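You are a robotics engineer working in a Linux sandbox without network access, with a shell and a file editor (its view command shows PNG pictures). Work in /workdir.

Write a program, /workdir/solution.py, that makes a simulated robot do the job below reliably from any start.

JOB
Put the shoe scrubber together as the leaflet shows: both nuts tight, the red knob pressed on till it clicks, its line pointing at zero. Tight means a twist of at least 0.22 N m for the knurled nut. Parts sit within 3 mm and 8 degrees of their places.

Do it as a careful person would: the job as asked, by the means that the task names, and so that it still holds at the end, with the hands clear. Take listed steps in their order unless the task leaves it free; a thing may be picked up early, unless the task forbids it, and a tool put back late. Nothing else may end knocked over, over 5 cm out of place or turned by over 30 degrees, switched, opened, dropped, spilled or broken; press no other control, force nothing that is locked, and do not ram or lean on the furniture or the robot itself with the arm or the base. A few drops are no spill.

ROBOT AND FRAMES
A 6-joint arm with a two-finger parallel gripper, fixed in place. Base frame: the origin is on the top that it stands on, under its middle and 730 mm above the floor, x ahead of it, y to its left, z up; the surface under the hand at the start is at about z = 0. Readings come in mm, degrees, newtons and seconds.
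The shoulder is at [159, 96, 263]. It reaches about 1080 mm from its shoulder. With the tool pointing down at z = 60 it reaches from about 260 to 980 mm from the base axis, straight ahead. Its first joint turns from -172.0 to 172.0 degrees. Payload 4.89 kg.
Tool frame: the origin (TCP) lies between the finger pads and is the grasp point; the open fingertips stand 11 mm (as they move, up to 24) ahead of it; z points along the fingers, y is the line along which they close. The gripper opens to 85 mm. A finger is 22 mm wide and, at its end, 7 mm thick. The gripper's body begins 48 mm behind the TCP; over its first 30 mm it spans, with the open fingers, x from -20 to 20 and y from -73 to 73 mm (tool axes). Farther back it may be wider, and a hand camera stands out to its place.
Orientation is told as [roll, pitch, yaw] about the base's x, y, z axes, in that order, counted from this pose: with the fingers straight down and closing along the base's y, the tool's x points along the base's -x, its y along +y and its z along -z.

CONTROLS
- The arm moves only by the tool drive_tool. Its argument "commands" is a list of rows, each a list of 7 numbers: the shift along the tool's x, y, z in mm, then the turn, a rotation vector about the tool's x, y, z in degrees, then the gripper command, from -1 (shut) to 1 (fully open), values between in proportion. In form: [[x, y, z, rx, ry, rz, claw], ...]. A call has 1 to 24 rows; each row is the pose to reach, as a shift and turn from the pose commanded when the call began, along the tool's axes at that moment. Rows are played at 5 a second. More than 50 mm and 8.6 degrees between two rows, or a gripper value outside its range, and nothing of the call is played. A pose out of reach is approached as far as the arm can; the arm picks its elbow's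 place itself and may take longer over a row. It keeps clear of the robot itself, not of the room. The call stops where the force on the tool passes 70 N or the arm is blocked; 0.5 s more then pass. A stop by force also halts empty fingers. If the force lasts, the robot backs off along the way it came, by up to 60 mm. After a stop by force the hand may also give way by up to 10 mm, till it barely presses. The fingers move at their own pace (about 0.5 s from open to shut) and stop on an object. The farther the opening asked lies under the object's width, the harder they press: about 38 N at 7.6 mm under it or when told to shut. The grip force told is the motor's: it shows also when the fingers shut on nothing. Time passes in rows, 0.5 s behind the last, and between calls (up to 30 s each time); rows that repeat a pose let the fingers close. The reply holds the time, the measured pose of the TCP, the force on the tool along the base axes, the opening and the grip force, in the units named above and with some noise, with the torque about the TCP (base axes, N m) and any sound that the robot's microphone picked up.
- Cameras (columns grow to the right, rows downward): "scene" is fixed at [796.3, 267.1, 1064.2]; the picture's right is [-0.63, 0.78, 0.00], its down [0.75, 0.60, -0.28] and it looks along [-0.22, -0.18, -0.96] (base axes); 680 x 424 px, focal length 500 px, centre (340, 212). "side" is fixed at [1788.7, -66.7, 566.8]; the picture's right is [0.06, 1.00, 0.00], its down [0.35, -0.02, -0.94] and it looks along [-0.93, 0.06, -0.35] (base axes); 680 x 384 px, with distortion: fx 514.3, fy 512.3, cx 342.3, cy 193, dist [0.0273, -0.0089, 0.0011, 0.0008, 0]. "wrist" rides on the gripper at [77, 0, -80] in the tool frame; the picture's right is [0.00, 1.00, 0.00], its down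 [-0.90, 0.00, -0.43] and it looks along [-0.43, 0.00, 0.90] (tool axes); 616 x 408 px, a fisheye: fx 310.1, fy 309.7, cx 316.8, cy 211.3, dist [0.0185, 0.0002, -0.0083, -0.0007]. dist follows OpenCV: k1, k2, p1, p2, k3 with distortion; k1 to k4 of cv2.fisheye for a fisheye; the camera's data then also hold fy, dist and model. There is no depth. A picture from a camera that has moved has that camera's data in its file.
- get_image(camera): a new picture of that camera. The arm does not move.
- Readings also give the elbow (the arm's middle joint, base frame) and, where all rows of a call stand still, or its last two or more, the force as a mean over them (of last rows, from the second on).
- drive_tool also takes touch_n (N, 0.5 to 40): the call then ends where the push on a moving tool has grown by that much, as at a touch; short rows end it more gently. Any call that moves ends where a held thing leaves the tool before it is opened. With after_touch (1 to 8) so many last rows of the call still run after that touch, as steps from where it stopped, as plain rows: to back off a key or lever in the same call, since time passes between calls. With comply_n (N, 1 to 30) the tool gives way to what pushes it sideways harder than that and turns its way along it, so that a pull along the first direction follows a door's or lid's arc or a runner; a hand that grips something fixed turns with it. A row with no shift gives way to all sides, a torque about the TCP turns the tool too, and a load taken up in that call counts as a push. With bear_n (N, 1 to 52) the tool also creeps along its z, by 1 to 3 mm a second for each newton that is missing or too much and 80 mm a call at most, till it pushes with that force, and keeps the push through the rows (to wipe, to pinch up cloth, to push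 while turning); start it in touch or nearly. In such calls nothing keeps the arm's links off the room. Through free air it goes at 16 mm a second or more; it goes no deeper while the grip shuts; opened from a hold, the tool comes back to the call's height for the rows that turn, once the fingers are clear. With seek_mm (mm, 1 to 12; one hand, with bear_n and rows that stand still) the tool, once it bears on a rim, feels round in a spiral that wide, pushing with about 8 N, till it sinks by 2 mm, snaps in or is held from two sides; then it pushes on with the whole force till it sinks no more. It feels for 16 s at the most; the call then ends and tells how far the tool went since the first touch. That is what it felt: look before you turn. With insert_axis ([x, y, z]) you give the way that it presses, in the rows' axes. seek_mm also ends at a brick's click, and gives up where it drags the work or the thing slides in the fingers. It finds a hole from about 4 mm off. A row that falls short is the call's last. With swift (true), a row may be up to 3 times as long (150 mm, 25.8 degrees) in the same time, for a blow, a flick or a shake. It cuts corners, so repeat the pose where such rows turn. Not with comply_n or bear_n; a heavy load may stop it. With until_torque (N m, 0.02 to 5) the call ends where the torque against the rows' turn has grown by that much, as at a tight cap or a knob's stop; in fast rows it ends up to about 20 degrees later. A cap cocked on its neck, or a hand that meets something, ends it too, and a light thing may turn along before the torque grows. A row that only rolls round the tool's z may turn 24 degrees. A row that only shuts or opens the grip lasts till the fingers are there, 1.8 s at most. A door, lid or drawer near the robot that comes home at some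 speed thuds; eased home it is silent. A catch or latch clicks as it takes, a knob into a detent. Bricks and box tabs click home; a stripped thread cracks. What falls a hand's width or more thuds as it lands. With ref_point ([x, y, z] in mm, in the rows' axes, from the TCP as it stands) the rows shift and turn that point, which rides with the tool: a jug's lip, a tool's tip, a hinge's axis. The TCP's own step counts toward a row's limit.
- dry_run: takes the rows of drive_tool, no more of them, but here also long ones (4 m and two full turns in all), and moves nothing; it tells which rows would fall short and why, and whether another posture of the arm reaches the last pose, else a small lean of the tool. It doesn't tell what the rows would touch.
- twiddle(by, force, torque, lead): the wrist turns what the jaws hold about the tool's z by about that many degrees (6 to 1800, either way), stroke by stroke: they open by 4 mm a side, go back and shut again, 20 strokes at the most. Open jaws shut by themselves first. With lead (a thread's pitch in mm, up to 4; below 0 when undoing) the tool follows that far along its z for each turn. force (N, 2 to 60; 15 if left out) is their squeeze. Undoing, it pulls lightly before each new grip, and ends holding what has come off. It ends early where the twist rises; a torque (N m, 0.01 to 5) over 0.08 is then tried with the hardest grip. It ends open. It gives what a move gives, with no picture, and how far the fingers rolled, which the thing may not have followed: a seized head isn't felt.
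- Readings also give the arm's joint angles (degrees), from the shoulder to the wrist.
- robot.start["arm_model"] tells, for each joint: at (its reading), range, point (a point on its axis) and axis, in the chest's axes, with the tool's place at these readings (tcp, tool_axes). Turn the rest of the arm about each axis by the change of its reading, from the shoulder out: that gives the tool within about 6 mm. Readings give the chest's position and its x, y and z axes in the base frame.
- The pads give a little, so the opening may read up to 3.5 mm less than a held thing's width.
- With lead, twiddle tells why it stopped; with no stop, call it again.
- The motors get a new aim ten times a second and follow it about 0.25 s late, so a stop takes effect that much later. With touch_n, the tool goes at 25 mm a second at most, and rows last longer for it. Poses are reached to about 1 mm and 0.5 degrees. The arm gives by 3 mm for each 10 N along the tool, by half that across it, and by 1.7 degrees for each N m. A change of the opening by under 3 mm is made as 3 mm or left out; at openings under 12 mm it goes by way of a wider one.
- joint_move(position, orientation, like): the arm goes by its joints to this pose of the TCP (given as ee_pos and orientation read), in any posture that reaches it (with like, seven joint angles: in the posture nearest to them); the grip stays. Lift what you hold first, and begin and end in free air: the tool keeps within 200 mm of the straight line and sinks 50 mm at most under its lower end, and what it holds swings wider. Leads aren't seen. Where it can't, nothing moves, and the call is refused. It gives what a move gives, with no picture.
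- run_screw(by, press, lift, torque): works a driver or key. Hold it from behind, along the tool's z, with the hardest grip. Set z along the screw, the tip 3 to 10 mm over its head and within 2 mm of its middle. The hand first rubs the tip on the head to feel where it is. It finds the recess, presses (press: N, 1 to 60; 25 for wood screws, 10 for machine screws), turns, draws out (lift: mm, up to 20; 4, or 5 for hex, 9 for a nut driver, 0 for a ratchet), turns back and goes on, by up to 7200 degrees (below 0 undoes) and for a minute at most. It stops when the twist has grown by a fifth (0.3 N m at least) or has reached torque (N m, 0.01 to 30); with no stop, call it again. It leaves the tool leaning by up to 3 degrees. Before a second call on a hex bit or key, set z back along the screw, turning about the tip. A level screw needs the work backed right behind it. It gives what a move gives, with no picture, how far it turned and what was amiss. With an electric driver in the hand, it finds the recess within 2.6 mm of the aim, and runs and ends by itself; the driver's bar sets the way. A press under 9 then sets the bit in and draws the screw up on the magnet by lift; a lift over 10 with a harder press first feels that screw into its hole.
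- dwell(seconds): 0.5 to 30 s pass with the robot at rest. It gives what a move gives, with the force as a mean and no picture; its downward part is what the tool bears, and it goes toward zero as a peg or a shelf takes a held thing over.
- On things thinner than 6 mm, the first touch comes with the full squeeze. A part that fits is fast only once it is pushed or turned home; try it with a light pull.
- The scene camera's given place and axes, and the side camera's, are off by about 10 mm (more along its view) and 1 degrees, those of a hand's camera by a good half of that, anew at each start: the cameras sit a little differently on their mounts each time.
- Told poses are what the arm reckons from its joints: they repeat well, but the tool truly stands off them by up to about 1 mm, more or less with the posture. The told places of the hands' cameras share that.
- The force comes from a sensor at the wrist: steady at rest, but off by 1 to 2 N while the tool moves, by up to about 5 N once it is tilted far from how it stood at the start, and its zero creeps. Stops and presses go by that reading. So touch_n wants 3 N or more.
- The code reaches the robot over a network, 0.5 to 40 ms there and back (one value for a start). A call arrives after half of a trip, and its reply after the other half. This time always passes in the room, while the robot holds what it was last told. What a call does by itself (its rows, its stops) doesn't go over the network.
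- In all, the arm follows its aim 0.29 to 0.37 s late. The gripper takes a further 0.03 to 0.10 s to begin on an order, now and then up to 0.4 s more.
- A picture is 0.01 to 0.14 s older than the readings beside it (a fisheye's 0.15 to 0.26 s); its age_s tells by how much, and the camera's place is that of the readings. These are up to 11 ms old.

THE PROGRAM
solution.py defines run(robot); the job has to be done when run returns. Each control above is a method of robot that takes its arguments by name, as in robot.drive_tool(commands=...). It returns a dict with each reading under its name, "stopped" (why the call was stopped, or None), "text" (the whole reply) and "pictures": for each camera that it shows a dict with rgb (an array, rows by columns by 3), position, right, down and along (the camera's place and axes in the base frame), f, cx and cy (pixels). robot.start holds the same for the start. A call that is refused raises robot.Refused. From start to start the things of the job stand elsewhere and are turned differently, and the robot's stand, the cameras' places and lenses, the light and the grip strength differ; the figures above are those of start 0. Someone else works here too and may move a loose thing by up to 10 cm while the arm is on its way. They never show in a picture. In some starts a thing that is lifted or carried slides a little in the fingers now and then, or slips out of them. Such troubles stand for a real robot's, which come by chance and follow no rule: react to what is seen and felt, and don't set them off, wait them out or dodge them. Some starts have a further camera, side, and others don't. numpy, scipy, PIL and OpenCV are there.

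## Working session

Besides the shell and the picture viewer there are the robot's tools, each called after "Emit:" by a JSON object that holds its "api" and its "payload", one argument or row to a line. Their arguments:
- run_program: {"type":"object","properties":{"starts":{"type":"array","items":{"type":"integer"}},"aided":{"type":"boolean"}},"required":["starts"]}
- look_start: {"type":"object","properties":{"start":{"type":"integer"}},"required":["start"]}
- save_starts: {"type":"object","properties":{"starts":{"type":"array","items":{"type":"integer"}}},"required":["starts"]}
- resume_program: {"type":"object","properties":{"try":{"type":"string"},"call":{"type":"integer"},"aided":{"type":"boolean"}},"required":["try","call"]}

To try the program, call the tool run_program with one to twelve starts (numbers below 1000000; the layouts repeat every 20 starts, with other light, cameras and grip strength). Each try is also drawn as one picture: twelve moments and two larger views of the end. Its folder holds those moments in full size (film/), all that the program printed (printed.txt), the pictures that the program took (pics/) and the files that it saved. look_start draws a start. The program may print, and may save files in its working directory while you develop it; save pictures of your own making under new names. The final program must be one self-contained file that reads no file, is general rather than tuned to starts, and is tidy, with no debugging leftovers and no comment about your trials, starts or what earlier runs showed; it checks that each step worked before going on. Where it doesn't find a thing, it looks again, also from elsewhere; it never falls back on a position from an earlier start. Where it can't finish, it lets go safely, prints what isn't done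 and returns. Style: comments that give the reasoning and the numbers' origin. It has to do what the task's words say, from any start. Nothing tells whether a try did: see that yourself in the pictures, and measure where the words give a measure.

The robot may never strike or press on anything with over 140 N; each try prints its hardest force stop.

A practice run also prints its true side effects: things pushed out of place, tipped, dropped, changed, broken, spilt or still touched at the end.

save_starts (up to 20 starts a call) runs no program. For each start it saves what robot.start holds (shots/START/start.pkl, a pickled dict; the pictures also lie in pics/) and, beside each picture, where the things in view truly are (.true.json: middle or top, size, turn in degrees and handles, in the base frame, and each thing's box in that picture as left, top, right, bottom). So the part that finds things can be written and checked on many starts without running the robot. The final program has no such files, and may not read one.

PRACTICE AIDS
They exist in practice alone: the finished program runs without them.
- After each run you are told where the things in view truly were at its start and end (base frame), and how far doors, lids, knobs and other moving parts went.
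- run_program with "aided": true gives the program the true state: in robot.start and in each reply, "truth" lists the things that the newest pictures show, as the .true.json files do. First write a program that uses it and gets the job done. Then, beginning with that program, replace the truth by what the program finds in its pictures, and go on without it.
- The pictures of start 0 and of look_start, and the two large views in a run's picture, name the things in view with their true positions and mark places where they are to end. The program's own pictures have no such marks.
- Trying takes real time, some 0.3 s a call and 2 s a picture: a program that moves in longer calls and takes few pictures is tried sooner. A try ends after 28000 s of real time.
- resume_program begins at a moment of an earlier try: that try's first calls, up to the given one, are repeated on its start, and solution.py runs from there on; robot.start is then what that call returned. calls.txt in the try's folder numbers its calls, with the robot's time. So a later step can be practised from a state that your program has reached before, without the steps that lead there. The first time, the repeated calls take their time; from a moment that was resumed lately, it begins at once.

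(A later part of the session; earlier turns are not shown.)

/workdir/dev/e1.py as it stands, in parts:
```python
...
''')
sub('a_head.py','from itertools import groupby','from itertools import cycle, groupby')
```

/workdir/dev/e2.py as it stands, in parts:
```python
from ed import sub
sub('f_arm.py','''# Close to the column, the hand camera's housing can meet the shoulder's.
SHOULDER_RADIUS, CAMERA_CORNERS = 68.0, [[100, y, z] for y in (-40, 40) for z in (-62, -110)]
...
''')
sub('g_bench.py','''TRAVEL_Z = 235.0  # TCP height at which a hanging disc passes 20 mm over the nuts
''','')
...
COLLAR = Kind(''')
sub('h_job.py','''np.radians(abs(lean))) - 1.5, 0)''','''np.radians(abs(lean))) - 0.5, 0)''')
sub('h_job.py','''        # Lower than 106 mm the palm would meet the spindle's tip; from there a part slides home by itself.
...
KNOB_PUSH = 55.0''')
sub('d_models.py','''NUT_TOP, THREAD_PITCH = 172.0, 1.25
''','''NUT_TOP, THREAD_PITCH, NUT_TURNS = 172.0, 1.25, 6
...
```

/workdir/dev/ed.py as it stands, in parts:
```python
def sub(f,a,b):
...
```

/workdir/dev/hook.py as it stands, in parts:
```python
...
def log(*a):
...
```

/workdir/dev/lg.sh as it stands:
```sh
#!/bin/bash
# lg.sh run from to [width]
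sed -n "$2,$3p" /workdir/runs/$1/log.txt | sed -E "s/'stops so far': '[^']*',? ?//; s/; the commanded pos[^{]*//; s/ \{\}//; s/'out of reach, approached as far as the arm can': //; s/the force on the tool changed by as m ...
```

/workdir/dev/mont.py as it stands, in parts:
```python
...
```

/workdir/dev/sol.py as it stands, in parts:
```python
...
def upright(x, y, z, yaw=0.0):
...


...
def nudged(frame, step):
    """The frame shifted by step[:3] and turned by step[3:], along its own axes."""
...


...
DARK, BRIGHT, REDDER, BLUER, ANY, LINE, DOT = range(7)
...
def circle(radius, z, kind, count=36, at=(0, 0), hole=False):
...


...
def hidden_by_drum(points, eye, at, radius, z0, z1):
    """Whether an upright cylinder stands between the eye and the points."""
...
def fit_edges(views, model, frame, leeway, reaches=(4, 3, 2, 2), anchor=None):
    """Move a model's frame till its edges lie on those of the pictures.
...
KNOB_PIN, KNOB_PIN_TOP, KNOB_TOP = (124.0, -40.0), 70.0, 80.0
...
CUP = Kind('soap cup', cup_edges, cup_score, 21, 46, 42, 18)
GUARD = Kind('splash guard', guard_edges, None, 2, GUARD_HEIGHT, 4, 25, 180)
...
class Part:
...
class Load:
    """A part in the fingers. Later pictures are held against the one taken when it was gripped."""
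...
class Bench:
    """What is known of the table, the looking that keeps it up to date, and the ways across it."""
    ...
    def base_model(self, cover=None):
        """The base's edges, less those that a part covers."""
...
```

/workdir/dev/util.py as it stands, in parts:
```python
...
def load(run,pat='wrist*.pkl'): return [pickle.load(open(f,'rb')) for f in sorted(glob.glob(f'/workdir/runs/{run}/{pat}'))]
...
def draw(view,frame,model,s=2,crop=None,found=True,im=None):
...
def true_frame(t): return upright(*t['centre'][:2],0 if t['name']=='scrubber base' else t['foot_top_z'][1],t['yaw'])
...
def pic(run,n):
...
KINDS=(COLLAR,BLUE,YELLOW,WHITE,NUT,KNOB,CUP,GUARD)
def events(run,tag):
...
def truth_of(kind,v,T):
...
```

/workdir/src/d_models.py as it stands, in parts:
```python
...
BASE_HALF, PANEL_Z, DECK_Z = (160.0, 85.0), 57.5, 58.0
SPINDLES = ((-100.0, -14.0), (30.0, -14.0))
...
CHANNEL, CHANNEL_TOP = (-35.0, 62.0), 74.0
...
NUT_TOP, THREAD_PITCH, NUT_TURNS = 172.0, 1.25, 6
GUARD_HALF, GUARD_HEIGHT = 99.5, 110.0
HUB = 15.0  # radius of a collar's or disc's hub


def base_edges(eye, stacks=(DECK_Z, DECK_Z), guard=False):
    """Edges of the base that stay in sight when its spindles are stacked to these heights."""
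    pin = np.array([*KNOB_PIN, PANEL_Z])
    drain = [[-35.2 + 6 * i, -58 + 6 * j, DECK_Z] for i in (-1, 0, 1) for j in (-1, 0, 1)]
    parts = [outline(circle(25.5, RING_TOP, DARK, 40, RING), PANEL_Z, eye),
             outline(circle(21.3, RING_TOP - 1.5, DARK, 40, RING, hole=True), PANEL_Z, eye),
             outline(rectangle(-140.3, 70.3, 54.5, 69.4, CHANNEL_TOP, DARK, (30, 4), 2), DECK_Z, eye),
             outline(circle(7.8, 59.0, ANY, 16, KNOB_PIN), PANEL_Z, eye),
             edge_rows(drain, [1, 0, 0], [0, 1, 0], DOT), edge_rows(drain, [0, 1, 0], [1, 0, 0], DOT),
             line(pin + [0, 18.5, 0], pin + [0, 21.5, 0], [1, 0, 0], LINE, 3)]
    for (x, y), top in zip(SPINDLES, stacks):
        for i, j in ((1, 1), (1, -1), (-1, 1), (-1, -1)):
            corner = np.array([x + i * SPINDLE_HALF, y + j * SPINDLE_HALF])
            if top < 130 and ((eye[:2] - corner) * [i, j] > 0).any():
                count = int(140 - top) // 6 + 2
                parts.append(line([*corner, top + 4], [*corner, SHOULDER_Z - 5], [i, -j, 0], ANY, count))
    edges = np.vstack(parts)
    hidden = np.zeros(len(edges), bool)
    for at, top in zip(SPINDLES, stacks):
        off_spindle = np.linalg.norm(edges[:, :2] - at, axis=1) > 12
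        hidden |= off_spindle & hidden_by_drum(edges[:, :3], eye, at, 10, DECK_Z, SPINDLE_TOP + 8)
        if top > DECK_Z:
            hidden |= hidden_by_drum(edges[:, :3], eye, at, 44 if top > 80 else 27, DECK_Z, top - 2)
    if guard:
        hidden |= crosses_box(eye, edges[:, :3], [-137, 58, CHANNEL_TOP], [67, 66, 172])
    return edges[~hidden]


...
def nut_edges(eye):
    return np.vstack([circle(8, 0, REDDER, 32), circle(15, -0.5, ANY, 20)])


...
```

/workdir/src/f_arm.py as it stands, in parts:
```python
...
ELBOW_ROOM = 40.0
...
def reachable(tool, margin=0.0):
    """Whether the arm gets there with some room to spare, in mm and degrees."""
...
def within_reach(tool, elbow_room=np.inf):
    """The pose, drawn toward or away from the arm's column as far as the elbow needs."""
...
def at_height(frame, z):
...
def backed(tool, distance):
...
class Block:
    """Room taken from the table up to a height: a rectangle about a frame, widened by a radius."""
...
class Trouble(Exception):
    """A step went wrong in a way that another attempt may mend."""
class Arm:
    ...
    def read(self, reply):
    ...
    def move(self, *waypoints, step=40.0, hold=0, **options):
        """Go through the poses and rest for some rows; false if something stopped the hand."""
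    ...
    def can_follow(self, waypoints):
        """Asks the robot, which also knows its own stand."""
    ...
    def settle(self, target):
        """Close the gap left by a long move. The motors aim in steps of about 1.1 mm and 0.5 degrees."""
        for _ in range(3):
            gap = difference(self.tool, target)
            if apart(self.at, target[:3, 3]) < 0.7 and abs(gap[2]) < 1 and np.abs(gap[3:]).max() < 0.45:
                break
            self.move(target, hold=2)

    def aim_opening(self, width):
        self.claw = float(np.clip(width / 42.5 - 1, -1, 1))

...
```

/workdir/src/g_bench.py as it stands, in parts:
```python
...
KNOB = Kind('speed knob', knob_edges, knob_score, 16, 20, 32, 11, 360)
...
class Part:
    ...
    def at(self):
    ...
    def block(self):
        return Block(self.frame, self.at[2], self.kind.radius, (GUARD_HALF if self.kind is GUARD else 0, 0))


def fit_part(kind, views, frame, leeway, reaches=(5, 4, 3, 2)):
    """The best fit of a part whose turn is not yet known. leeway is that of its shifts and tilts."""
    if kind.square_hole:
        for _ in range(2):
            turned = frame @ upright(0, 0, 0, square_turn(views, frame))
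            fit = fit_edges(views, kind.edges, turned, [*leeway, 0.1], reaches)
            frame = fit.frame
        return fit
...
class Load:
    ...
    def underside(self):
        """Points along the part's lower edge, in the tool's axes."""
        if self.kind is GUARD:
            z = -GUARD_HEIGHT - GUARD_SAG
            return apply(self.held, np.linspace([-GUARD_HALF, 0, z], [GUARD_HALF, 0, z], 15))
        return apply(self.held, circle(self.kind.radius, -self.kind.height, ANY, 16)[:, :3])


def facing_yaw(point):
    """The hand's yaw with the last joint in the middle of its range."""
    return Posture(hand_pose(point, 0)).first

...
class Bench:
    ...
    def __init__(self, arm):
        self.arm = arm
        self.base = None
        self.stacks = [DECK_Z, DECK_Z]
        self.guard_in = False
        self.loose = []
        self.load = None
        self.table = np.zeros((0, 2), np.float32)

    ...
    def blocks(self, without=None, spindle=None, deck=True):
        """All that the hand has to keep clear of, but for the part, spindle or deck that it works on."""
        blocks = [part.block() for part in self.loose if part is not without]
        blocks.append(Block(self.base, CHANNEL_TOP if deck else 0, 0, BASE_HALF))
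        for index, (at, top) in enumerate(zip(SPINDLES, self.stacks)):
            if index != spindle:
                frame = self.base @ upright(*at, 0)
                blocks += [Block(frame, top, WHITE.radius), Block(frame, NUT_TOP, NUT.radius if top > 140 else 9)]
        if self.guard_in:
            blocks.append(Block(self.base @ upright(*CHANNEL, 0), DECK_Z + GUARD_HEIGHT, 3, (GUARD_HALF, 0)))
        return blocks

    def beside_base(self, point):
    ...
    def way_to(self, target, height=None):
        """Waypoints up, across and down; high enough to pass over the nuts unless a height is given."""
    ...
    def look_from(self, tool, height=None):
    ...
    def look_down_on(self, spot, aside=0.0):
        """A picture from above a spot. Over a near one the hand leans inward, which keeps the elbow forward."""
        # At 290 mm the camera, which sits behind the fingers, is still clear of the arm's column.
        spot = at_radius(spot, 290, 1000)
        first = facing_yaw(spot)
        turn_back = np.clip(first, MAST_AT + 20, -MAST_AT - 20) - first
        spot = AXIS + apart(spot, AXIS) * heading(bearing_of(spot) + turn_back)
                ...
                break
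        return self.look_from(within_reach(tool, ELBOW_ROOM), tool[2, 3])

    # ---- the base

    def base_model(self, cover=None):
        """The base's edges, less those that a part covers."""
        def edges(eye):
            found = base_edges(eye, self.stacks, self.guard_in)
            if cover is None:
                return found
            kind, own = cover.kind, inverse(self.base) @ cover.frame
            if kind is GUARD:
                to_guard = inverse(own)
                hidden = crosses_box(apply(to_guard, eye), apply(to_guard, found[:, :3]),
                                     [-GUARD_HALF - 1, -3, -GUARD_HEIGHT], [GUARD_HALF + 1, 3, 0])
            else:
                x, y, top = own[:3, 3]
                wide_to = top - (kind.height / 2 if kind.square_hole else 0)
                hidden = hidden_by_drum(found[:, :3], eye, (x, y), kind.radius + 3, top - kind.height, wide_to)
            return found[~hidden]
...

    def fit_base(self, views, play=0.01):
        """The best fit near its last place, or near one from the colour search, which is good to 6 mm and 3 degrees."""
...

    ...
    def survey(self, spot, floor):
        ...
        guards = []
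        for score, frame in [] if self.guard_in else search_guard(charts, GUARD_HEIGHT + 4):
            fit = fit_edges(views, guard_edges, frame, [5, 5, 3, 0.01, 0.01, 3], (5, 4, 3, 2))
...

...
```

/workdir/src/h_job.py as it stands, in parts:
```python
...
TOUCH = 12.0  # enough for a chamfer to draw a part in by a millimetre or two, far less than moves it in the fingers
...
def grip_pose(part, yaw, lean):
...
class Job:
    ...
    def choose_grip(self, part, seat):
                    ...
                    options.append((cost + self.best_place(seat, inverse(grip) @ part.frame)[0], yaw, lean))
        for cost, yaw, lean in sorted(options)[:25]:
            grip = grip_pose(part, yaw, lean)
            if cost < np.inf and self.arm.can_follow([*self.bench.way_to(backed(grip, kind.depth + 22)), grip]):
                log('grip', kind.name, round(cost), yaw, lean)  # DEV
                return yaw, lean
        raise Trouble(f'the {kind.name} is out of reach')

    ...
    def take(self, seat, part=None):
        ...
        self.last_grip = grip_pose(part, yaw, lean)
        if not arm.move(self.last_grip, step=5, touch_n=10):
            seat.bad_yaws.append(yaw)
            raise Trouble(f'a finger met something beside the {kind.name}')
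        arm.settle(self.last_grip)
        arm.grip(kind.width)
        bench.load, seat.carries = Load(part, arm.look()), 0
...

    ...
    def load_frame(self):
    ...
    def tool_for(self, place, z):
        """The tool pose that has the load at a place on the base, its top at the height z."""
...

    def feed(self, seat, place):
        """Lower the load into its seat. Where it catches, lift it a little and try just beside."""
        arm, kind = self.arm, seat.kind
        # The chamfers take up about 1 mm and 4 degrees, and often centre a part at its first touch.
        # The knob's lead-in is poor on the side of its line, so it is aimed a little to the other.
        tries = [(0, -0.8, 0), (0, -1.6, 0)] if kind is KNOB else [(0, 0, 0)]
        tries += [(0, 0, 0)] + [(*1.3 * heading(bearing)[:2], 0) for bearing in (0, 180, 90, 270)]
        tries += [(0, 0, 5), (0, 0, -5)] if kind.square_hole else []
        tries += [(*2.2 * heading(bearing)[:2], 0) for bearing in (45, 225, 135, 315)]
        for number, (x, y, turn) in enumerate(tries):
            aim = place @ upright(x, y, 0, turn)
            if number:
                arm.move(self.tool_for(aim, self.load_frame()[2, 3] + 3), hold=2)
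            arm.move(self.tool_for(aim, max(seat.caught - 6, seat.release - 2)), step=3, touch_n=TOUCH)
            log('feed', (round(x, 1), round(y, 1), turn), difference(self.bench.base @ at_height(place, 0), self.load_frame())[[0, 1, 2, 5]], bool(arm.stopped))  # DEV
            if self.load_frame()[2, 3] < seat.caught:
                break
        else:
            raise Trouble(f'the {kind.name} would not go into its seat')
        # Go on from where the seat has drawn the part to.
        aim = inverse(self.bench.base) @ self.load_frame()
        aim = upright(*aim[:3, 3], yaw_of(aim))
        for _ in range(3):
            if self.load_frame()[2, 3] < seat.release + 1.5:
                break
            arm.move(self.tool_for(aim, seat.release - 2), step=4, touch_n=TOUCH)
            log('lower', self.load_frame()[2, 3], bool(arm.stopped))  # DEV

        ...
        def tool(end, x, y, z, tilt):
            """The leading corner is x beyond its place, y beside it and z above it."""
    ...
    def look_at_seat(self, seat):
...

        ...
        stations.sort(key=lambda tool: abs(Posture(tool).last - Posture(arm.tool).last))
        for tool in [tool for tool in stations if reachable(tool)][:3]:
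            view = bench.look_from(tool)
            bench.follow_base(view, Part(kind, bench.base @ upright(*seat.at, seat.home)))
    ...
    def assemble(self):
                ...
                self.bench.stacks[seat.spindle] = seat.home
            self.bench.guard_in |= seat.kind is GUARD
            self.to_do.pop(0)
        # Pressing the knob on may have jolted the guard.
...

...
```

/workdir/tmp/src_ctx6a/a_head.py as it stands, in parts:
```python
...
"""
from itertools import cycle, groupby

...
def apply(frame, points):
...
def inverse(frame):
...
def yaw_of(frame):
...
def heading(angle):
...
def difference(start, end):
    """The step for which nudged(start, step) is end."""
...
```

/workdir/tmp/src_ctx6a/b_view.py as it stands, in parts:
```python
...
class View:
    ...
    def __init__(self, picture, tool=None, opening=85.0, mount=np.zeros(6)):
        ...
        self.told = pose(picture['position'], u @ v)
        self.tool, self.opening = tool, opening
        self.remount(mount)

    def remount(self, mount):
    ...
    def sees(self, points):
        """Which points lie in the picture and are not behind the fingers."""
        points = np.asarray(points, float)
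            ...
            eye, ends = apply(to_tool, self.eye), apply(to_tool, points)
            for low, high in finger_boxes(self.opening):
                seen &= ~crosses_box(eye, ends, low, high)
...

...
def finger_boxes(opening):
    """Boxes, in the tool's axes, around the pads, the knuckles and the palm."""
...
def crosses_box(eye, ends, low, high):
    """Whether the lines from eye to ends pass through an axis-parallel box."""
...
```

```bash
cd /workdir; dev/lg.sh 027_start118 898 945 200; cd dev; cat > /tmp/v.py <<'EOF'
import sys; sys.path.insert(0,'/workdir/dev')
from util import *
ims=[]
for n in (126,127):
    v,T=pic('027_start118',n)
    b=true_frame([t for t in T if t['name']=='scrubber base'][0])
    be=Bench(None); be.base=b; be.stacks=[150,150]
    g=[t for t in T if t['name']=='splash guard'][0]
    cover=Part(GUARD,upright(*g['centre'][:2],g['centre'][2]+55,g['yaw']))
    ims.append(draw(v,b,be.base_model(cover),s=1.5))
cv2.imwrite('/workdir/tmp/a.png',np.vstack(ims))
EOF
python3 /tmp/v.py
```

```text
TROUBLE the base is not where it was
  #633 16  t 1450.9 [314.9, 115.5, 341.3] [0.2, 0.2, -5.8] F [0.16, -0.14, -1.15] Tz 0.0 w 4.0 43.1 j -4.4 -35.2 1.4  
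  #634 13  t 1454.2 [426.6, -2.0, 474.6] [-0.2, 24.0, -17.5] F [0.33, 0.13, -1.48] Tz 0.02 w 4.0 43.5 j -20.7 -5.2 -2.9  
  #635 PIC wrist128
  #636 8  t 1456.5 [422.2, 97.5, 475.0] [-0.2, 24.0, -17.0] F [0.44, 0.31, -1.91] Tz 0.0 w 4.0 43.1 j -8.2 -5.2 8.1  
  #637 PIC wrist129
refind_base [361.65  46.63  -0.24] -6.965412278208853 0.8014705882352942 272
  #638 10  t 1459.9 [315.4, 114.9, 341.2] [0.2, 0.3, -6.1] F [0.73, 0.38, -0.8] Tz 0.02 w 4.0 43.2 j -4.6 -35.1 1.5  
  #639 PIC wrist130
held [-0.02 -0.35  0.   -0.    0.   -0.27] 0.58 0.58 ERR [-0.  -0.8 -1.2] yaw -1 tilt 0
follow_base [ 0.1   0.22 -0.    0.  ] 1.0 8
  #640 4  t 1461.4 [312.3, 99.6, 340.3] [0.2, 0.3, -6.1] F [0.32, 0.02, -0.89] Tz 0.01 w 4.0 43.5 j -8.3 -36.8 -2.2  
  #641 20 tn16.0 t 1466.0 [313.1, 99.6, 262.1] [0.6, 0.0, -5.6] F [0.7, 0.1, -0.7] Tz 0.02 w 4.0 43.2 j -8.6 -34.6 -3.0  
  #642 20 tn16.0 t 1470.7 [313.1, 98.5, 185.0] [-0.1, 0.1, -6.1] F [-0.1, 0.3, -0.1] Tz 0.01 w 4.0 43.4 j -8.1 -26.6 -2.0  
  #643 6 tn16.0 t 1472.5 [312.8, 99.8, 165.8] [0.3, 0.2, -5.6] F [-0.7, 0.4, 12.0] Tz 0.01 w 4.0 42.9 j -8.3 -23.5 -2.7  
stood guard -1.2831325645666425 False
  #644 4  t 1474.0 [312.8, 99.7, 165.0] [0.3, 0.2, -5.6] F [0.31, 0.0, -0.08] Tz 0.01 w 18.0 0.1 j -8.3 -23.4 -2.7  
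  #645 3  t 1475.2 [313.2, 98.6, 167.3] [0.3, 0.3, -6.1] F [0.64, 0.36, -0.01] Tz 0.0 w 18.0 0.0 j -8.5 -23.8 -2.4  
  #646 4  t 1476.9 [313.2, 98.6, 167.3] [0.3, 0.2, -6.1] F [0.26, 0.28, 0.78] Tz 0.0 w 4.0 43.3 j -8.5 -23.8 -2.4  
  #647 PIC wrist131
gripped [ 0.15  0.57  0.   -0.    0.    0.77] 0.92 ERR [-0.3  0.1 -0.2] yaw -0 tilt 0
  #648 7  t 1479.0 [312.7, 99.0, 206.9] [0.3, 0.3, -6.1] F [0.44, -0.07, -1.1] Tz -0.01 w 4.0 43.0 j -8.5 -29.6 -2.4  
  #649 8 tn12.0 t 1481.2 [314.9, 113.8, 193.4] [0.2, 0.3, -6.6] F [0.73, -0.45, -0.47] Tz 0.01 w 4.0 43.5 j -4.8 -25.9 1.8  
  #650 PIC wrist132
held [-0.08  0.04  0.   -0.    0.    0.11] 0.96 0.96 ERR [-0.7  0.2 -0.2] yaw 0 tilt 0
follow_base [ 0.28 -1.16 -0.    0.1 ] 0.37 19
  #651 3  t 1482.5 [317.5, 114.3, 195.7] [0.3, -4.6, -7.2] F [0.21, -0.4, -0.78] Tz 0.0 w 4.0 43.3 j -4.5 -28.8 2.7  
  #652 6 tn9 t 1484.3 [317.2, 114.1, 178.3] [0.3, -5.1, -6.9] F [0.6, 0.8, -0.2] Tz -0.02 w 4.0 43.2 j -4.6 -26.4 2.2  
feed 0 [-12.62   0.09   4.08] False
  #653 7 tn5 t 1486.3 [304.6, 115.4, 178.5] [0.3, -5.6, -7.1] F [2.3, 0.0, -0.9] Tz -0.02 w 4.0 43.2 j -4.5 -29.8 2.6 STOP row 7: touch
run up [-0.98  0.09  3.67] True
  #654 7  t 1488.4 [315.2, 114.5, 169.3] [0.1, 0.4, -6.9] F [3.48, 0.42, 0.32] Tz -0.04 w 4.0 43.7 j -4.5 -22.0 2.4  
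  #655 3 tn6 t 1489.9 [316.1, 114.2, 167.3] [0.4, 0.5, -6.9] F [-0.3, 0.8, 2.6] Tz 0.0 w 4.0 42.9 j -5.0 -21.6 2.0 STOP row 3: touch
lower [-0.49  0.23  0.42] 167.65726839311367 True [-0.3  0.8  2.6]
  #656 4  t 1492.0 [315.1, 113.4, 167.1] [0.5, 1.2, -6.9] F [0.61, 0.58, 0.4] Tz 0.02 w 6.0 0.1 j -5.2 -21.5 1.7  
  #657 4  t 1493.6 [315.1, 113.4, 167.1] [0.5, 1.2, -6.9] F [0.64, 0.51, 0.21] Tz 0.02 w 18.0 0.0 j -5.2 -21.5 1.7  
  #658 5  t 1495.3 [314.6, 114.5, 234.6] [0.5, 1.0, -6.9] F [0.24, 0.0, 0.05] Tz 0.0 w 18.0 0.1 j -5.0 -30.2 2.0  
  #659 4  t 1497.1 [314.6, 114.5, 234.6] [0.5, 1.0, -6.9] F [0.61, -0.11, -0.46] Tz -0.01 w 85.2 0.1 j -5.0 -30.1 2.0  
  #660 11  t 1500.0 [334.4, 111.8, 238.5] [-0.1, -0.3, 38.1] F [0.5, 0.44, -0.16] Tz 0.02 w 85.2 0.0 j -4.8 -27.3 -42.9  
  #661 PIC wrist133
follow_base [ 0.44  0.29 -0.02 -0.18] 0.94 86
seated splash guard [-0.09  0.06 -2.45 -0.  ] 0.11 54 ERR [-1.  -2.2 -2.7] yaw -0 tilt 3
  #662 18  t 1504.3 [334.9, 112.5, 237.3] [-0.3, -0.1, -51.8] F [0.59, 0.51, 0.48] Tz 0.01 w 85.2 0.1 j -4.3 -26.5 47.5  
  #663 PIC wrist134
follow_base [-0.23  0.08  0.04  0.06] 0.63 76
seated splash guard [-0.06 -0.01 -0.01 -0.  ] 0.1 50 ERR [-1.2 -2.2 -0.2] yaw -0 tilt 3
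  #664 23  t 1509.6 [334.7, 112.7, 237.4] [-0.1, 0.0, 83.0] F [0.25, 0.1, 0.16] Tz 0.01 w 85.2 0.1 j -4.5 -26.8 -87.6  
  #665 PIC wrist135
```

View /workdir/tmp/a.png

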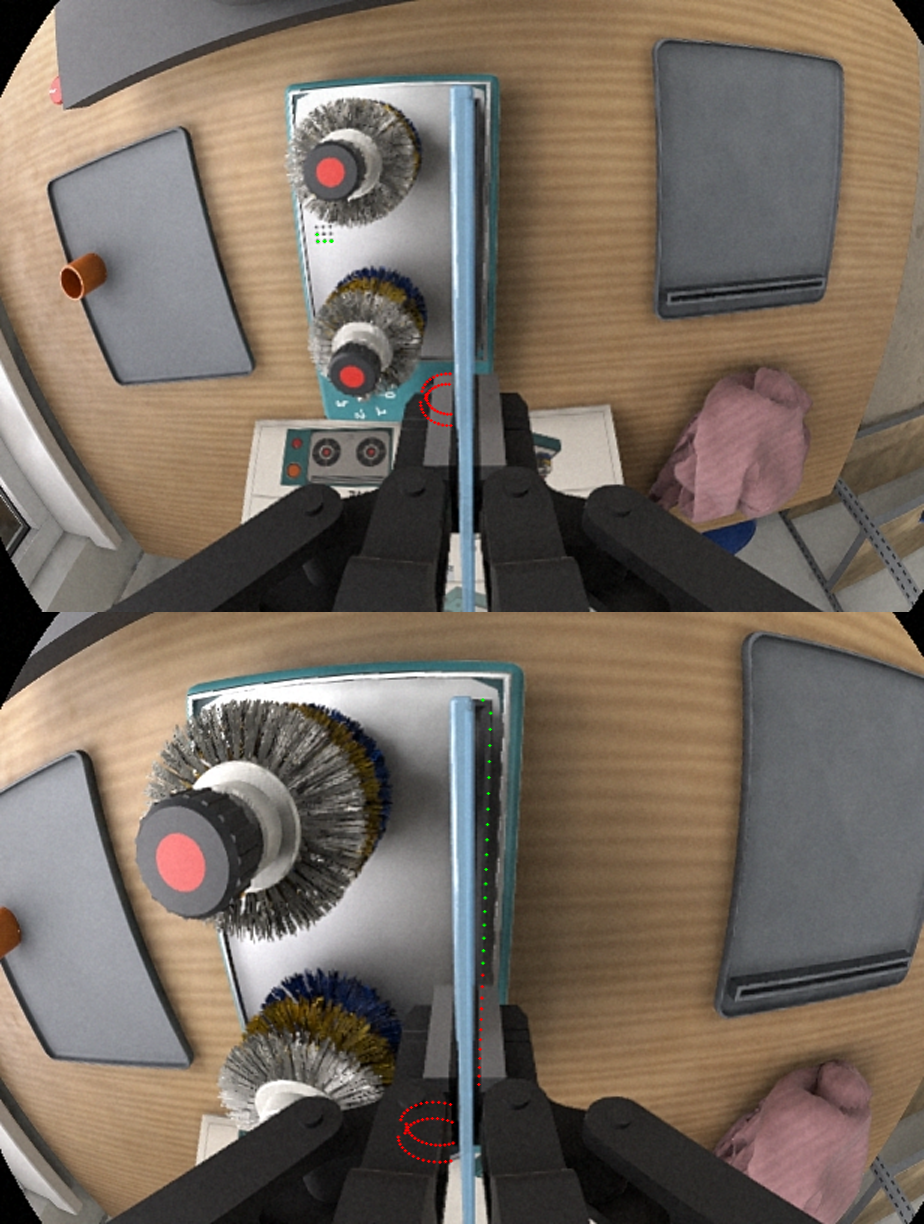

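```bash
cd /workdir; cp -r src tmp/src_ctx7a; cd dev; cat > /tmp/e.py <<'EOF'
import sys; sys.path.insert(0,'/workdir/dev')
from ed import sub
# views: a load screens things
sub('b_view.py',"""        self.tool, self.opening = tool, opening
        self.remount(mount)""","""        self.tool, self.screens = tool, finger_boxes(opening)
        self.remount(mount)""")
sub('b_view.py',"""are not behind the fingers.""","""are not behind a screen, which is a box in the tool's axes.""")
sub('b_view.py',"for low, high in finger_boxes(self.opening):","for low, high in self.screens:")
# base model
sub('d_models.py',"def base_edges(eye, stacks=(DECK_Z, DECK_Z), guard=False):","def base_edges(eye, stacks):")
sub('d_models.py',"""    if guard:
        hidden |= crosses_box(eye, edges[:, :3], [-137, 58, CHANNEL_TOP], [67, 66, 172])
""","")
sub('g_bench.py',"""        return Block(self.frame, self.at[2], self.kind.radius, (GUARD_HALF if self.kind is GUARD else 0, 0))
""","""        return Block(self.frame, self.at[2], self.kind.radius, (GUARD_HALF if self.kind is GUARD else 0, 0))

    def hides(self, points, eye):
        kind, to_own = self.kind, inverse(self.frame)
        points, eye = apply(to_own, points), apply(to_own, eye)
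        if kind is GUARD:
            return crosses_box(eye, points, [-GUARD_HALF - 2, -3.5, -kind.height], [GUARD_HALF + 2, 3.5, 2])
        wide_to = -kind.height / 2 if kind.square_hole else 0
        return hidden_by_drum(points, eye, (0, 0), kind.radius + 3, -kind.height, wide_to)
""")
sub('g_bench.py',"""        return apply(self.held, circle(self.kind.radius, -self.kind.height, ANY, 16)[:, :3])
""","""        return apply(self.held, circle(self.kind.radius, -self.kind.height, ANY, 16)[:, :3])

    def box(self):
        points = np.vstack([self.underside(), self.held[:3, 3]])
        return points.min(0) - 3, points.max(0) + 3
""")
sub('g_bench.py',"""        self.guard_in = False
        self.loose = []""","""        self.seated = {}  # the guard, knob and cup by their kinds, with frames on the base
        self.loose = []""")
sub('g_bench.py',"""        if self.guard_in:
            blocks.append(Block(self.base @ upright(*CHANNEL, 0), DECK_Z + GUARD_HEIGHT, 3, (GUARD_HALF, 0)))
        return blocks
""","""        return blocks + [Part(kind, self.base @ frame).block() for kind, frame in self.seated.items()]
""")
sub('g_bench.py',"""        return self.look_from(within_reach(tool, ELBOW_ROOM), tool[2, 3])
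""","""        view = self.look_from(within_reach(tool, ELBOW_ROOM), tool[2, 3])
        view.screens += [self.load.box()] if self.load else []
        return view
""")
s=open('/workdir/src/g_bench.py').read()
a=s.index("    def base_model(self"); b=s.index("    def fit_base(")
s=s[:a]+'''    def base_model(self, cover=None):
        """The base's edges, less those hidden by the seated parts and by one that covers it for now."""
        covers = [Part(kind, frame) for kind, frame in self.seated.items()]
        covers += [Part(cover.kind, inverse(self.base) @ cover.frame)] if cover else []
        # Over its channel the guard hides most of them, so the nuts' red caps stand in.
        caps = [circle(NUT_CAP, NUT_TOP, REDDER, 20, at) for at in SPINDLES if cover and cover.kind is GUARD]

        def edges(eye):
            found = np.vstack([base_edges(eye, self.stacks), *caps])
            for part in covers:
                found = found[~part.hides(found[:, :3], eye)]
            return found
        return edges

'''+s[b:]
open('/workdir/src/g_bench.py','w').write(s)
sub('g_bench.py',"[] if self.guard_in else search_guard","[] if GUARD in self.seated else search_guard")
sub('d_models.py',"HUB = 15.0  # radius of a collar's or disc's hub","HUB, NUT_CAP = 15.0, 8.0  # radii of a collar's or disc's hub and of a nut's red cap")
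sub('d_models.py',"circle(8, 0, REDDER, 32)","circle(NUT_CAP, 0, REDDER, 32)")
sub('h_job.py',"""            self.bench.guard_in |= seat.kind is GUARD
""","""            elif seat.spindle is None:
                self.bench.seated[seat.kind] = upright(*seat.at, seat.home)
""")
# feed
s=open('/workdir/src/h_job.py').read()
a=s.index("    def feed(self, seat, place):"); b=s.index("        # Go on from where the seat has drawn the part to.")
s=s[:a]+'''    def feed(self, seat, place):
        """Lower the load into its seat. Where it catches, lift it a little and try just beside."""
        arm, kind = self.arm, seat.kind
        # The chamfers take up about 1 mm and 4 degrees, and often centre a part at its first touch.
        pattern = [(0, 0, 0)] + [(*1.3 * heading(bearing)[:2], 0) for bearing in (0, 180, 90, 270)]
        pattern += [(0, 0, 5), (0, 0, -5)] if kind.square_hole else []
        pattern += [(*2.2 * heading(bearing)[:2], 0) for bearing in (45, 225, 135, 315)]
        # The knob's lead-in is poor on the side of its line, so it is aimed a little to the other.
        aim = middle = place @ upright(0, -0.8 if kind is KNOB else 0, 0)
        lowest, tries = np.inf, []
        while True:
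            arm.move(self.tool_for(aim, max(seat.caught - 6, seat.release - 2)), step=3, touch_n=TOUCH)
            rest = inverse(self.bench.base) @ self.load_frame()
            log('feed', difference(at_height(place, 0), at_height(aim, 0))[[0, 1, 5]], difference(at_height(place, 0), rest)[[0, 1, 2, 5]], bool(arm.stopped))  # DEV
            if rest[2, 3] < seat.caught:
                break
            if rest[2, 3] < lowest - 0.6:
                # It is farther down the chamfer than before, so the tries start anew a little beyond where it slid to.
                middle = upright(*(1.5 * rest[:3, 3] - 0.5 * aim[:3, 3]), yaw_of(aim))
                lowest, tries = rest[2, 3], list(pattern)
            if not tries:
                raise Trouble(f'the {kind.name} would not go into its seat')
            x, y, turn = tries.pop(0)
            aim = middle @ upright(x, y, 0, turn)
            arm.move(self.tool_for(aim, rest[2, 3] + 3), hold=2)
'''+s[b:]
open('/workdir/src/h_job.py','w').write(s)
sub('h_job.py',"""        aim = inverse(self.bench.base) @ self.load_frame()
        aim = upright(*aim[:3, 3], yaw_of(aim))
""","""        aim = upright(*rest[:3, 3], yaw_of(rest))
""")
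# grips
sub('h_job.py',"""        for cost, yaw, lean in sorted(options)[:25]:
            grip = grip_pose(part, yaw, lean)
            if cost < np.inf and self.arm.can_follow([*self.bench.way_to(backed(grip, kind.depth + 22)), grip]):
                log('grip', kind.name, round(cost), yaw, lean)  # DEV
                return yaw, lean
""","""        # Beside the robot's stand, a grip with some room to spare comes first: the fingers reach farther as they shut.
        for room, (cost, yaw, lean) in product((10, 0), sorted(options)[:25]):
            grip = grip_pose(part, yaw, lean)
            way = [*self.bench.way_to(backed(grip, kind.depth + 22)), grip]
            if cost < np.inf and self.arm.can_follow(way + [backed(grip, -room)]):
                log('grip', kind.name, round(cost), yaw, lean, room)  # DEV
                return yaw, lean
""")
sub('h_job.py',"""        if not arm.move(self.last_grip, step=5, touch_n=10):
            seat.bad_yaws.append(yaw)
            raise Trouble(f'a finger met something beside the {kind.name}')
        arm.settle(self.last_grip)
""","""        if not (arm.move(self.last_grip, step=5, touch_n=10) and arm.settle(self.last_grip)):
            seat.bad_yaws.append(yaw)
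            raise Trouble(f'the fingers could not get down beside the {kind.name}')
""")
sub('f_arm.py','''        """Close the gap left by a long move. The motors aim in steps of about 1.1 mm and 0.5 degrees."""''',
'''        """Close the gap left by a long move; false if it stays. The motors aim in steps of 1.1 mm and 0.5 degrees."""''')
sub('f_arm.py',"""            self.move(target, hold=2)

    def aim_opening""","""            self.move(target, hold=2)
        return np.abs(difference(self.tool, target)[:3]).max() < 2

    def aim_opening""")
sub('a_head.py',"from itertools import cycle, groupby","from itertools import cycle, groupby, product")
sub('h_job.py',"""        for tool in [tool for tool in stations if reachable(tool)][:3]:
""","""        for tool in islice((tool for tool in stations if reachable(tool) and arm.can_follow(bench.way_to(tool))), 3):
""")
sub('a_head.py',"cycle, groupby, product","cycle, groupby, islice, product")
EOF
python3 /tmp/e.py; grep -n "guard_in\|\.opening" ../src/*.py | grep -v "arm.opening\|self.opening <\|self.opening =" ; cd ..; dev/build.sh
```

```text
../src/f_arm.py:245:            raise Trouble(f'the fingers shut to {self.opening} mm instead of {width}')
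../src/f_arm.py:246:        self.gripped = self.opening
../src/f_arm.py:258:        self.aim_opening(self.opening)
../src/f_arm.py:266:        return View(picture, self.tool, self.opening, self.mount)
```

```bash
cd /workdir/dev; cat > /tmp/v.py <<'EOF'
import sys; sys.path.insert(0,'/workdir/dev')
from util import *
import os
out=[]
for run in sorted(os.listdir('/workdir/runs')):
    if not run.startswith(('020','023','024','025','027')) or not os.path.exists(f'/workdir/runs/{run}/log.txt'): continue
    try: ev=[(k,n,l) for k,n,l in events(run,'follow_base') if k is GUARD]
    except Exception as e: continue
    if len(ev)<3: continue
    res=[]
    for k,n,l in ev[:4]:
        if not os.path.exists(f'/workdir/runs/{run}/wrist{n:03d}.pkl'): continue
        v,T=pic(run,n)
        try:
            b=true_frame([t for t in T if t['name']=='scrubber base'][0]); g=[t for t in T if t['name']=='splash guard'][0]
        except Exception: continue
        be=Bench(None); be.base=b; be.stacks=[150,150]
        cover=Part(GUARD,upright(*g['centre'][:2],g['centre'][2]+55,g['yaw']))
        f=fit_edges([v],be.base_model(cover),b,[1.5,1.5,.3,.03,.03,.4])
        m=be.base_model(cover)
        f0=fit_edges([v],lambda e:(lambda x:x[x[:,2]<170])(m(e)),b,[1.5,1.5,.3,.03,.03,.4])
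        # a base shifted by 5 mm / 30 mm must be noticed
        sh=[fit_edges([v],m,nudged(b,s),[1.5,1.5,.3,.03,.03,.4]) for s in ([0,8,0,0,0,0],[30,0,0,0,0,0])]
        res.append(f"{difference(b,f.frame)[[0,1,5]]} {f.share:.2f}/{f.count} old {difference(b,f0.frame)[[0,1]]} {f0.share:.2f}/{f0.count} moved {sh[0].share:.2f} {sh[1].share:.2f}")
    print(run); print('\n'.join('    '+r for r in res))
EOF
python3 /tmp/v.py | head -120
```

```text
020_start124
    [-0.2  -0.67 -0.26] 1.00/50 old [-0.07 -0.55] 1.00/10 moved 0.11 0.00
    [-0.67  0.03 -0.01] 1.00/20 old [0. 0.] 0.00/0 moved 0.09 0.19
    [-0.03 -0.78 -0.28] 1.00/50 old [ 0.06 -0.66] 1.00/10 moved 0.07 0.04
    [-0.31  0.02 -0.01] 1.00/20 old [0. 0.] 0.00/0 moved 0.21 0.21
020_start126
    [-0.37 -0.12 -0.12] 1.00/58 old [-0.2  -0.29] 1.00/16 moved 0.40 0.42
    [-0.38  0.69 -0.03] 1.00/24 old [-0.36  0.  ] 1.00/4 moved 0.51 0.31
    [-0.01 -0.64 -0.21] 0.91/141 old [ 0.4  -0.76] 0.91/101 moved 0.25 0.25
020_start129
    [ 0.72 -0.71 -0.37] 1.00/48 old [ 0.41 -0.04] 0.55/38 moved 0.39 0.11
    [ 0.56 -0.28 -0.24] 1.00/38 old [-0.   -0.36] 0.00/0 moved 0.09 0.46
    [ 0.28 -0.72 -0.31] 0.94/52 old [ 0.06 -1.07] 1.00/11 moved 0.41 0.09
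    [ 0.33 -0.24 -0.2 ] 1.00/38 old [ 0.   -0.28] 1.00/19 moved 0.34 0.40
020_start130
    [-0.96  0.44 -0.15] 1.00/82 old [-0.79  0.4 ] 1.00/42 moved 0.15 0.34
    [-0.79  0.43 -0.26] 0.63/43 old [-0.72  0.46] 1.00/23 moved 0.12 0.46
    [-0.75  0.36 -0.27] 0.89/147 old [-0.92  0.24] 0.94/107 moved 0.45 0.30
    [-0.76  0.63 -0.25] 0.72/93 old [-0.98  0.58] 0.75/73 moved 0.25 0.27
020_start131
    [ 0.41 -0.01 -0.02] 0.93/168 old [0.44 0.18] 0.89/128 moved 0.36 0.28
    [ 0.13 -0.26 -0.04] 0.92/72 old [ 0.18 -0.24] 0.88/52 moved 0.47 0.51
    [ 0.33 -0.06 -0.1 ] 0.92/168 old [ 0.4  -0.07] 0.91/148 moved 0.39 0.24
    [ 0.1  -0.57  0.06] 0.94/151 old [ 0.19 -0.54] 0.98/111 moved 0.40 0.28
020_start134
    [-0.08 -0.86 -0.13] 1.00/85 old [ 0.33 -0.85] 1.00/15 moved 0.35 0.41
    [ 0.16 -0.53 -0.15] 0.90/39 old [ 0.   -0.47] 0.84/19 moved 0.53 0.37
    [ 0.25 -0.85 -0.29] 0.91/104 old [ 0.3  -0.86] 0.89/84 moved 0.28 0.39
020_start137
    [-0.09  0.64 -0.1 ] 0.99/80 old [-0.24  0.66] 0.97/40 moved 0.37 0.39
    [ 0.59  0.71 -0.24] 0.90/40 old [-0.    0.74] 1.00/19 moved 0.30 0.46
    [ 0.38  0.66 -0.22] 0.94/97 old [0.07 0.66] 0.94/77 moved 0.47 0.40
023_start120
    [ 0.63  0.04 -0.13] 1.00/50 old [ 0.63 -0.08] 1.00/10 moved 0.36 0.06
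    [ 0.54  0.7  -0.08] 1.00/20 old [0. 0.] 0.00/0 moved 0.24 0.25
    [ 0.46  0.09 -0.21] 0.91/144 old [0.93 0.  ] 0.88/110 moved 0.38 0.31
    [ 0.83 -0.08 -0.28] 0.97/92 old [ 0.79 -0.09] 0.96/72 moved 0.30 0.48
023_start130
    [-1.09  0.57 -0.16] 1.00/83 old [-0.79  0.59] 1.00/43 moved 0.15 0.34
    [-0.53  0.58 -0.26] 1.00/43 old [-0.31  0.53] 1.00/23 moved 0.55 0.33
    [-0.52  0.41 -0.27] 0.96/146 old [-0.56  0.36] 0.97/106 moved 0.41 0.30
023_start132
    [-0.7  -0.94 -0.17] 0.96/141 old [-0.71 -1.06] 0.95/101 moved 0.30 0.15
    [-0.62 -1.01 -0.2 ] 0.94/63 old [-0.64 -1.11] 0.95/43 moved 0.26 0.23
    [-0.27 -0.73 -0.26] 0.99/170 old [-0.25 -0.74] 0.99/150 moved 0.41 0.34
023_start133
    [ 0.67 -0.03 -0.58] 0.97/124 old [ 0.72 -0.5 ] 0.95/84 moved 0.29 0.08
    [ 0.42 -0.25 -0.63] 0.95/63 old [ 0.63 -0.33] 0.90/41 moved 0.34 0.44
    [ 0.67 -0.1  -0.73] 0.95/167 old [ 0.73 -0.12] 0.93/147 moved 0.32 0.23
023_start136
    [-1.61 -1.03 -0.17] 1.00/80 old [-1.42 -1.19] 1.00/40 moved 0.14 0.50
    [-1.28  0.17 -0.17] 1.00/40 old [-1.28  0.12] 1.00/20 moved 0.10 0.34
    [-1.13 -0.32 -0.35] 0.93/131 old [-1.12 -0.41] 0.96/98 moved 0.42 0.33
023_start141
    [ 0.93 -0.78 -0.43] 0.89/137 old [ 0.89 -1.22] 0.86/98 moved 0.32 0.09
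    [ 0.47 -0.65 -0.48] 0.96/72 old [ 0.4 -0.8] 0.94/52 moved 0.36 0.43
    [ 0.77 -0.68 -0.4 ] 0.87/148 old [ 0.73 -0.68] 0.92/108 moved 0.27 0.32
023_start143
    [ 0.15  0.05 -0.04] 0.88/154 old [0.17 0.12] 0.86/114 moved 0.29 0.31
    [ 0.06 -0.22 -0.12] 1.00/49 old [-0.   -0.24] 1.00/29 moved 0.35 0.44
    [ 0.4  -0.13 -0.07] 0.87/164 old [ 0.41 -0.15] 0.85/144 moved 0.41 0.25
023_start145
    [ 0.22  0.11 -0.19] 0.76/170 old [0.13 0.21] 0.68/130 moved 0.33 0.16
    [ 0.22 -0.09 -0.31] 0.85/78 old [0.16 0.01] 0.78/58 moved 0.39 0.27
    [ 0.31 -0.02 -0.28] 0.85/169 old [ 0.34 -0.05] 0.84/149 moved 0.29 0.21
023_start147
    [-0.05 -0.16  0.09] 0.99/173 old [-0.13 -0.07] 0.99/133 moved 0.28 0.29
    [-0.25 -0.55  0.1 ] 0.99/82 old [-0.33 -0.62] 0.98/62 moved 0.33 0.39
    [ 0.12 -0.33  0.13] 0.98/169 old [ 0.14 -0.36] 0.97/149 moved 0.31 0.25
024_start161
    [ 0.09 -0.92 -0.29] 0.69/139 old [ 0.09 -0.9 ] 0.94/99 moved 0.14 0.10
    [ 0.5  -1.47 -0.2 ] 0.62/53 old [ 0.48 -1.39] 0.94/33 moved 0.39 0.00
    [ 0.22 -0.54 -0.35] 0.69/154 old [ 0.2  -0.53] 0.90/114 moved 0.36 0.26
024_start162
    [-0.08  0.23  0.09] 0.65/98 old [-0.09  0.31] 0.74/54 moved 0.24 0.34
    [-0.32  0.3   0.04] 0.65/105 old [-0.35  0.31] 0.97/65 moved 0.36 0.34
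    [-0.05  0.6   0.15] 0.53/40 old [-0.27  0.57] 1.00/20 moved 0.02 0.49
    [-0.39  0.08  0.07] 0.69/111 old [-0.33  0.09] 0.94/77 moved 0.44 0.38
024_start163
    [-0.75  0.58 -0.07] 0.70/171 old [-0.75  0.59] 0.89/131 moved 0.27 0.25
    [-0.74 -0.1  -0.06] 0.67/73 old [-0.72 -0.1 ] 0.91/53 moved 0.11 0.39
    [-0.66  0.38 -0.03] 0.67/169 old [-0.65  0.39] 0.86/129 moved 0.28 0.25
    [-0.49 -0.17 -0.08] 0.64/75 old [-0.5  -0.16] 0.87/55 moved 0.29 0.42
024_start164
    [ 0.67 -0.61  0.06] 0.55/78 old [ 0.7  -0.61] 1.00/38 moved 0.42 0.40
    [ 0.12 -0.04  0.01] 0.05/20 old [0. 0.] 0.00/0 moved 0.40 0.48
    [ 0.56 -0.57 -0.01] 0.61/112 old [ 0.47 -0.57] 0.93/72 moved 0.46 0.39
    [ 0.73 -0.46 -0.06] 0.62/112 old [ 0.7  -0.46] 0.92/72 moved 0.46 0.41
025_start166
    [-0.68  0.81 -0.14] 0.98/90 old [-0.66  0.76] 0.96/50 moved 0.13 0.36
    [-0.33  0.81 -0.27] 0.82/44 old [-0.47  0.82] 0.96/23 moved 0.34 0.38
    [-0.4   0.57 -0.22] 0.96/116 old [-0.27  0.54] 0.93/76 moved 0.33 0.29
025_start167
    [ 0.49 -0.22  0.02] 0.99/145 old [ 0.3  -0.23] 0.98/105 moved 0.19 0.14
    [ 0.09 -0.18 -0.01] 0.95/79 old [-0.   -0.29] 0.93/58 moved 0.12 0.08
    [ 0.18 -0.29  0.1 ] 0.92/165 old [ 0.1  -0.27] 0.98/125 moved 0.34 0.29
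025_start172
    [ 0.78  0.51 -0.01] 0.94/172 old [0.82 0.19] 0.95/132 moved 0.28 0.25
    [ 0.52 -0.27 -0.05] 0.93/75 old [ 0.68 -0.56] 0.89/55 moved 0.16 0.31
    [ 0.72  0.46 -0.2 ] 0.99/184 old [0.75 0.48] 0.99/144 moved 0.32 0.28
027_start118
    [-0.19  0.2  -0.13] 1.00/48 old [-0.22 -0.05] 1.00/8 moved 0.47 0.00
    [-0.07  0.96 -0.08] 1.00/22 old [0.   0.57] 0.25/8 moved 0.39 0.07
    [-0.15  0.11 -0.12] 1.00/48 old [-0.16 -0.05] 1.00/9 moved 0.26 0.00
    [-0.04  0.96 -0.12] 1.00/20 old [ 0.07 -1.49] 0.37/19 moved 0.56 0.18
027_start138
    [ 0.25  0.39 -0.23] 1.00/48 old [0.13 0.25] 1.00/8 moved 0.21 0.34
    [ 0.61  0.86 -0.25] 1.00/40 old [0.58 0.83] 1.00/20 moved 0.16 0.41
    [ 0.2   0.42 -0.33] 0.89/123 old [0.23 0.36] 0.88/83 moved 0.37 0.30
027_start158
    [0.68 0.23 0.03] 0.92/65 old [0.78 0.1 ] 0.80/25 moved 0.16 0.09
    [0.81 0.5  0.09] 0.57/44 old [0.54 0.18] 1.00/5 moved 0.13 0.07
    [ 0.83 -0.41 -0.01] 0.71/119 old [ 0.71 -0.49] 0.57/81 moved 0.37 0.05
027_start169
    [ 0.37  0.01 -0.31] 0.99/82 old [ 0.39 -0.05] 0.98/42 moved 0.15 0.37
    [ 0.72  0.07 -0.28] 1.00/40 old [ 0.46 -0.  ] 1.00/20 moved 0.12 0.39
    [ 0.92 -0.17 -0.35] 0.91/130 old [ 0.73 -0.19] 0.87/90 moved 0.29 0.39
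```

```bash
cd /workdir/dev; cat > /tmp/v.py <<'EOF'
import sys; sys.path.insert(0,'/workdir/dev')
from util import *
import os,collections,re
R=collections.defaultdict(list)
for run in sorted(os.listdir('/workdir/runs')):
    if not run.startswith(('020','023','025','027')) or not os.path.exists(f'/workdir/runs/{run}/log.txt'): continue
    kind=None
    for l in open(f'/workdir/runs/{run}/log.txt'):
        if l.startswith('grip '): kind=[k for k in KINDS if k.name in l][0]
        if l.startswith('follow_base') and kind:
            s,c=l.split()[-2:]; R[kind.name].append((float(s),int(c),run))
for k,v in R.items():
    print(k,len(v),'counts<25:',sum(c<25 for s,c,_ in v),'<6:',sum(c<6 for s,c,_ in v),'low:',sorted([(s,c,r[-3:]) for s,c,r in v if s<0.58 and c>0])[:14])
EOF
python3 /tmp/v.py
```

```text
seal collar 172 counts<25: 0 <6: 0 low: [(0.56, 50, '118')]
blue brush disc 174 counts<25: 2 <6: 0 low: [(0.41, 29, '118'), (0.42, 33, '118'), (0.45, 31, '118'), (0.48, 31, '118'), (0.56, 54, '138')]
yellow brush disc 169 counts<25: 0 <6: 0 low: [(0.41, 39, '138'), (0.42, 40, '138'), (0.46, 41, '138'), (0.48, 48, '158'), (0.52, 52, '158'), (0.52, 52, '158'), (0.56, 55, '158'), (0.57, 47, '138')]
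white brush disc 178 counts<25: 8 <6: 0 low: []
knurled nut 192 counts<25: 0 <6: 0 low: []
splash guard 86 counts<25: 24 <6: 0 low: [(0.11, 18, '118'), (0.37, 19, '118'), (0.5, 12, '124'), (0.56, 84, '158')]
speed knob 70 counts<25: 7 <6: 0 low: []
soap cup 80 counts<25: 0 <6: 0 low: [(0.53, 62, '124')]
```

```bash
cd /workdir/dev; cat > /tmp/v.py <<'EOF'
import sys; sys.path.insert(0,'/workdir/dev')
from util import *
run='027_start138'
v,T=pic(run,149); cup,_=truth_of(CUP,v,T)
load=Load.__new__(Load); load.kind=CUP; load.held=inverse(v.tool)@cup
be=Bench(None); be.stacks=[150,150]; be.seated={GUARD:upright(*CHANNEL,168),KNOB:upright(*KNOB_PIN,80)}
b=true_frame([t for t in T if t['name']=='scrubber base'][0]); print(b[:3,3],yaw_of(b))
ims=[]
for ns in ((150,151),(170,171),(169,),(177,),(183,),(189,)):
    vs=[pic(run,n)[0] for n in ns]
    for v in vs: v.screens.append(load.box())
    be.base=b; f=be.fit_base(vs); print(ns,f.at,f.yaw,f.share,f.count)
    ims.append(draw(vs[0],f.frame,be.base_model(),s=2,crop=240))
cv2.imwrite('/workdir/tmp/a.png',np.vstack([np.hstack(ims[:3]),np.hstack(ims[3:])]))
EOF
python3 /tmp/v.py
```

```text
[364.  48.   0.] -6.000000000000001
(150, 151) [364.36  48.18  -0.21] -6.313948177593682 0.8828828828828829 111
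(170, 171) [364.2   48.25  -0.19] -6.313956859678637 0.8761061946902655 113
(169,) [364.    48.17  -0.1 ] -6.1173141137579625 0.9401709401709402 117
(177,) [362.55  36.48  -0.08] -5.859958934527512 0.75 36
(183,) [364.19  48.03   0.05] -6.3601512067381325 1.0 41
(189,) [364.27  48.27  -0.19] -6.169428224925827 0.9658119658119658 117
```

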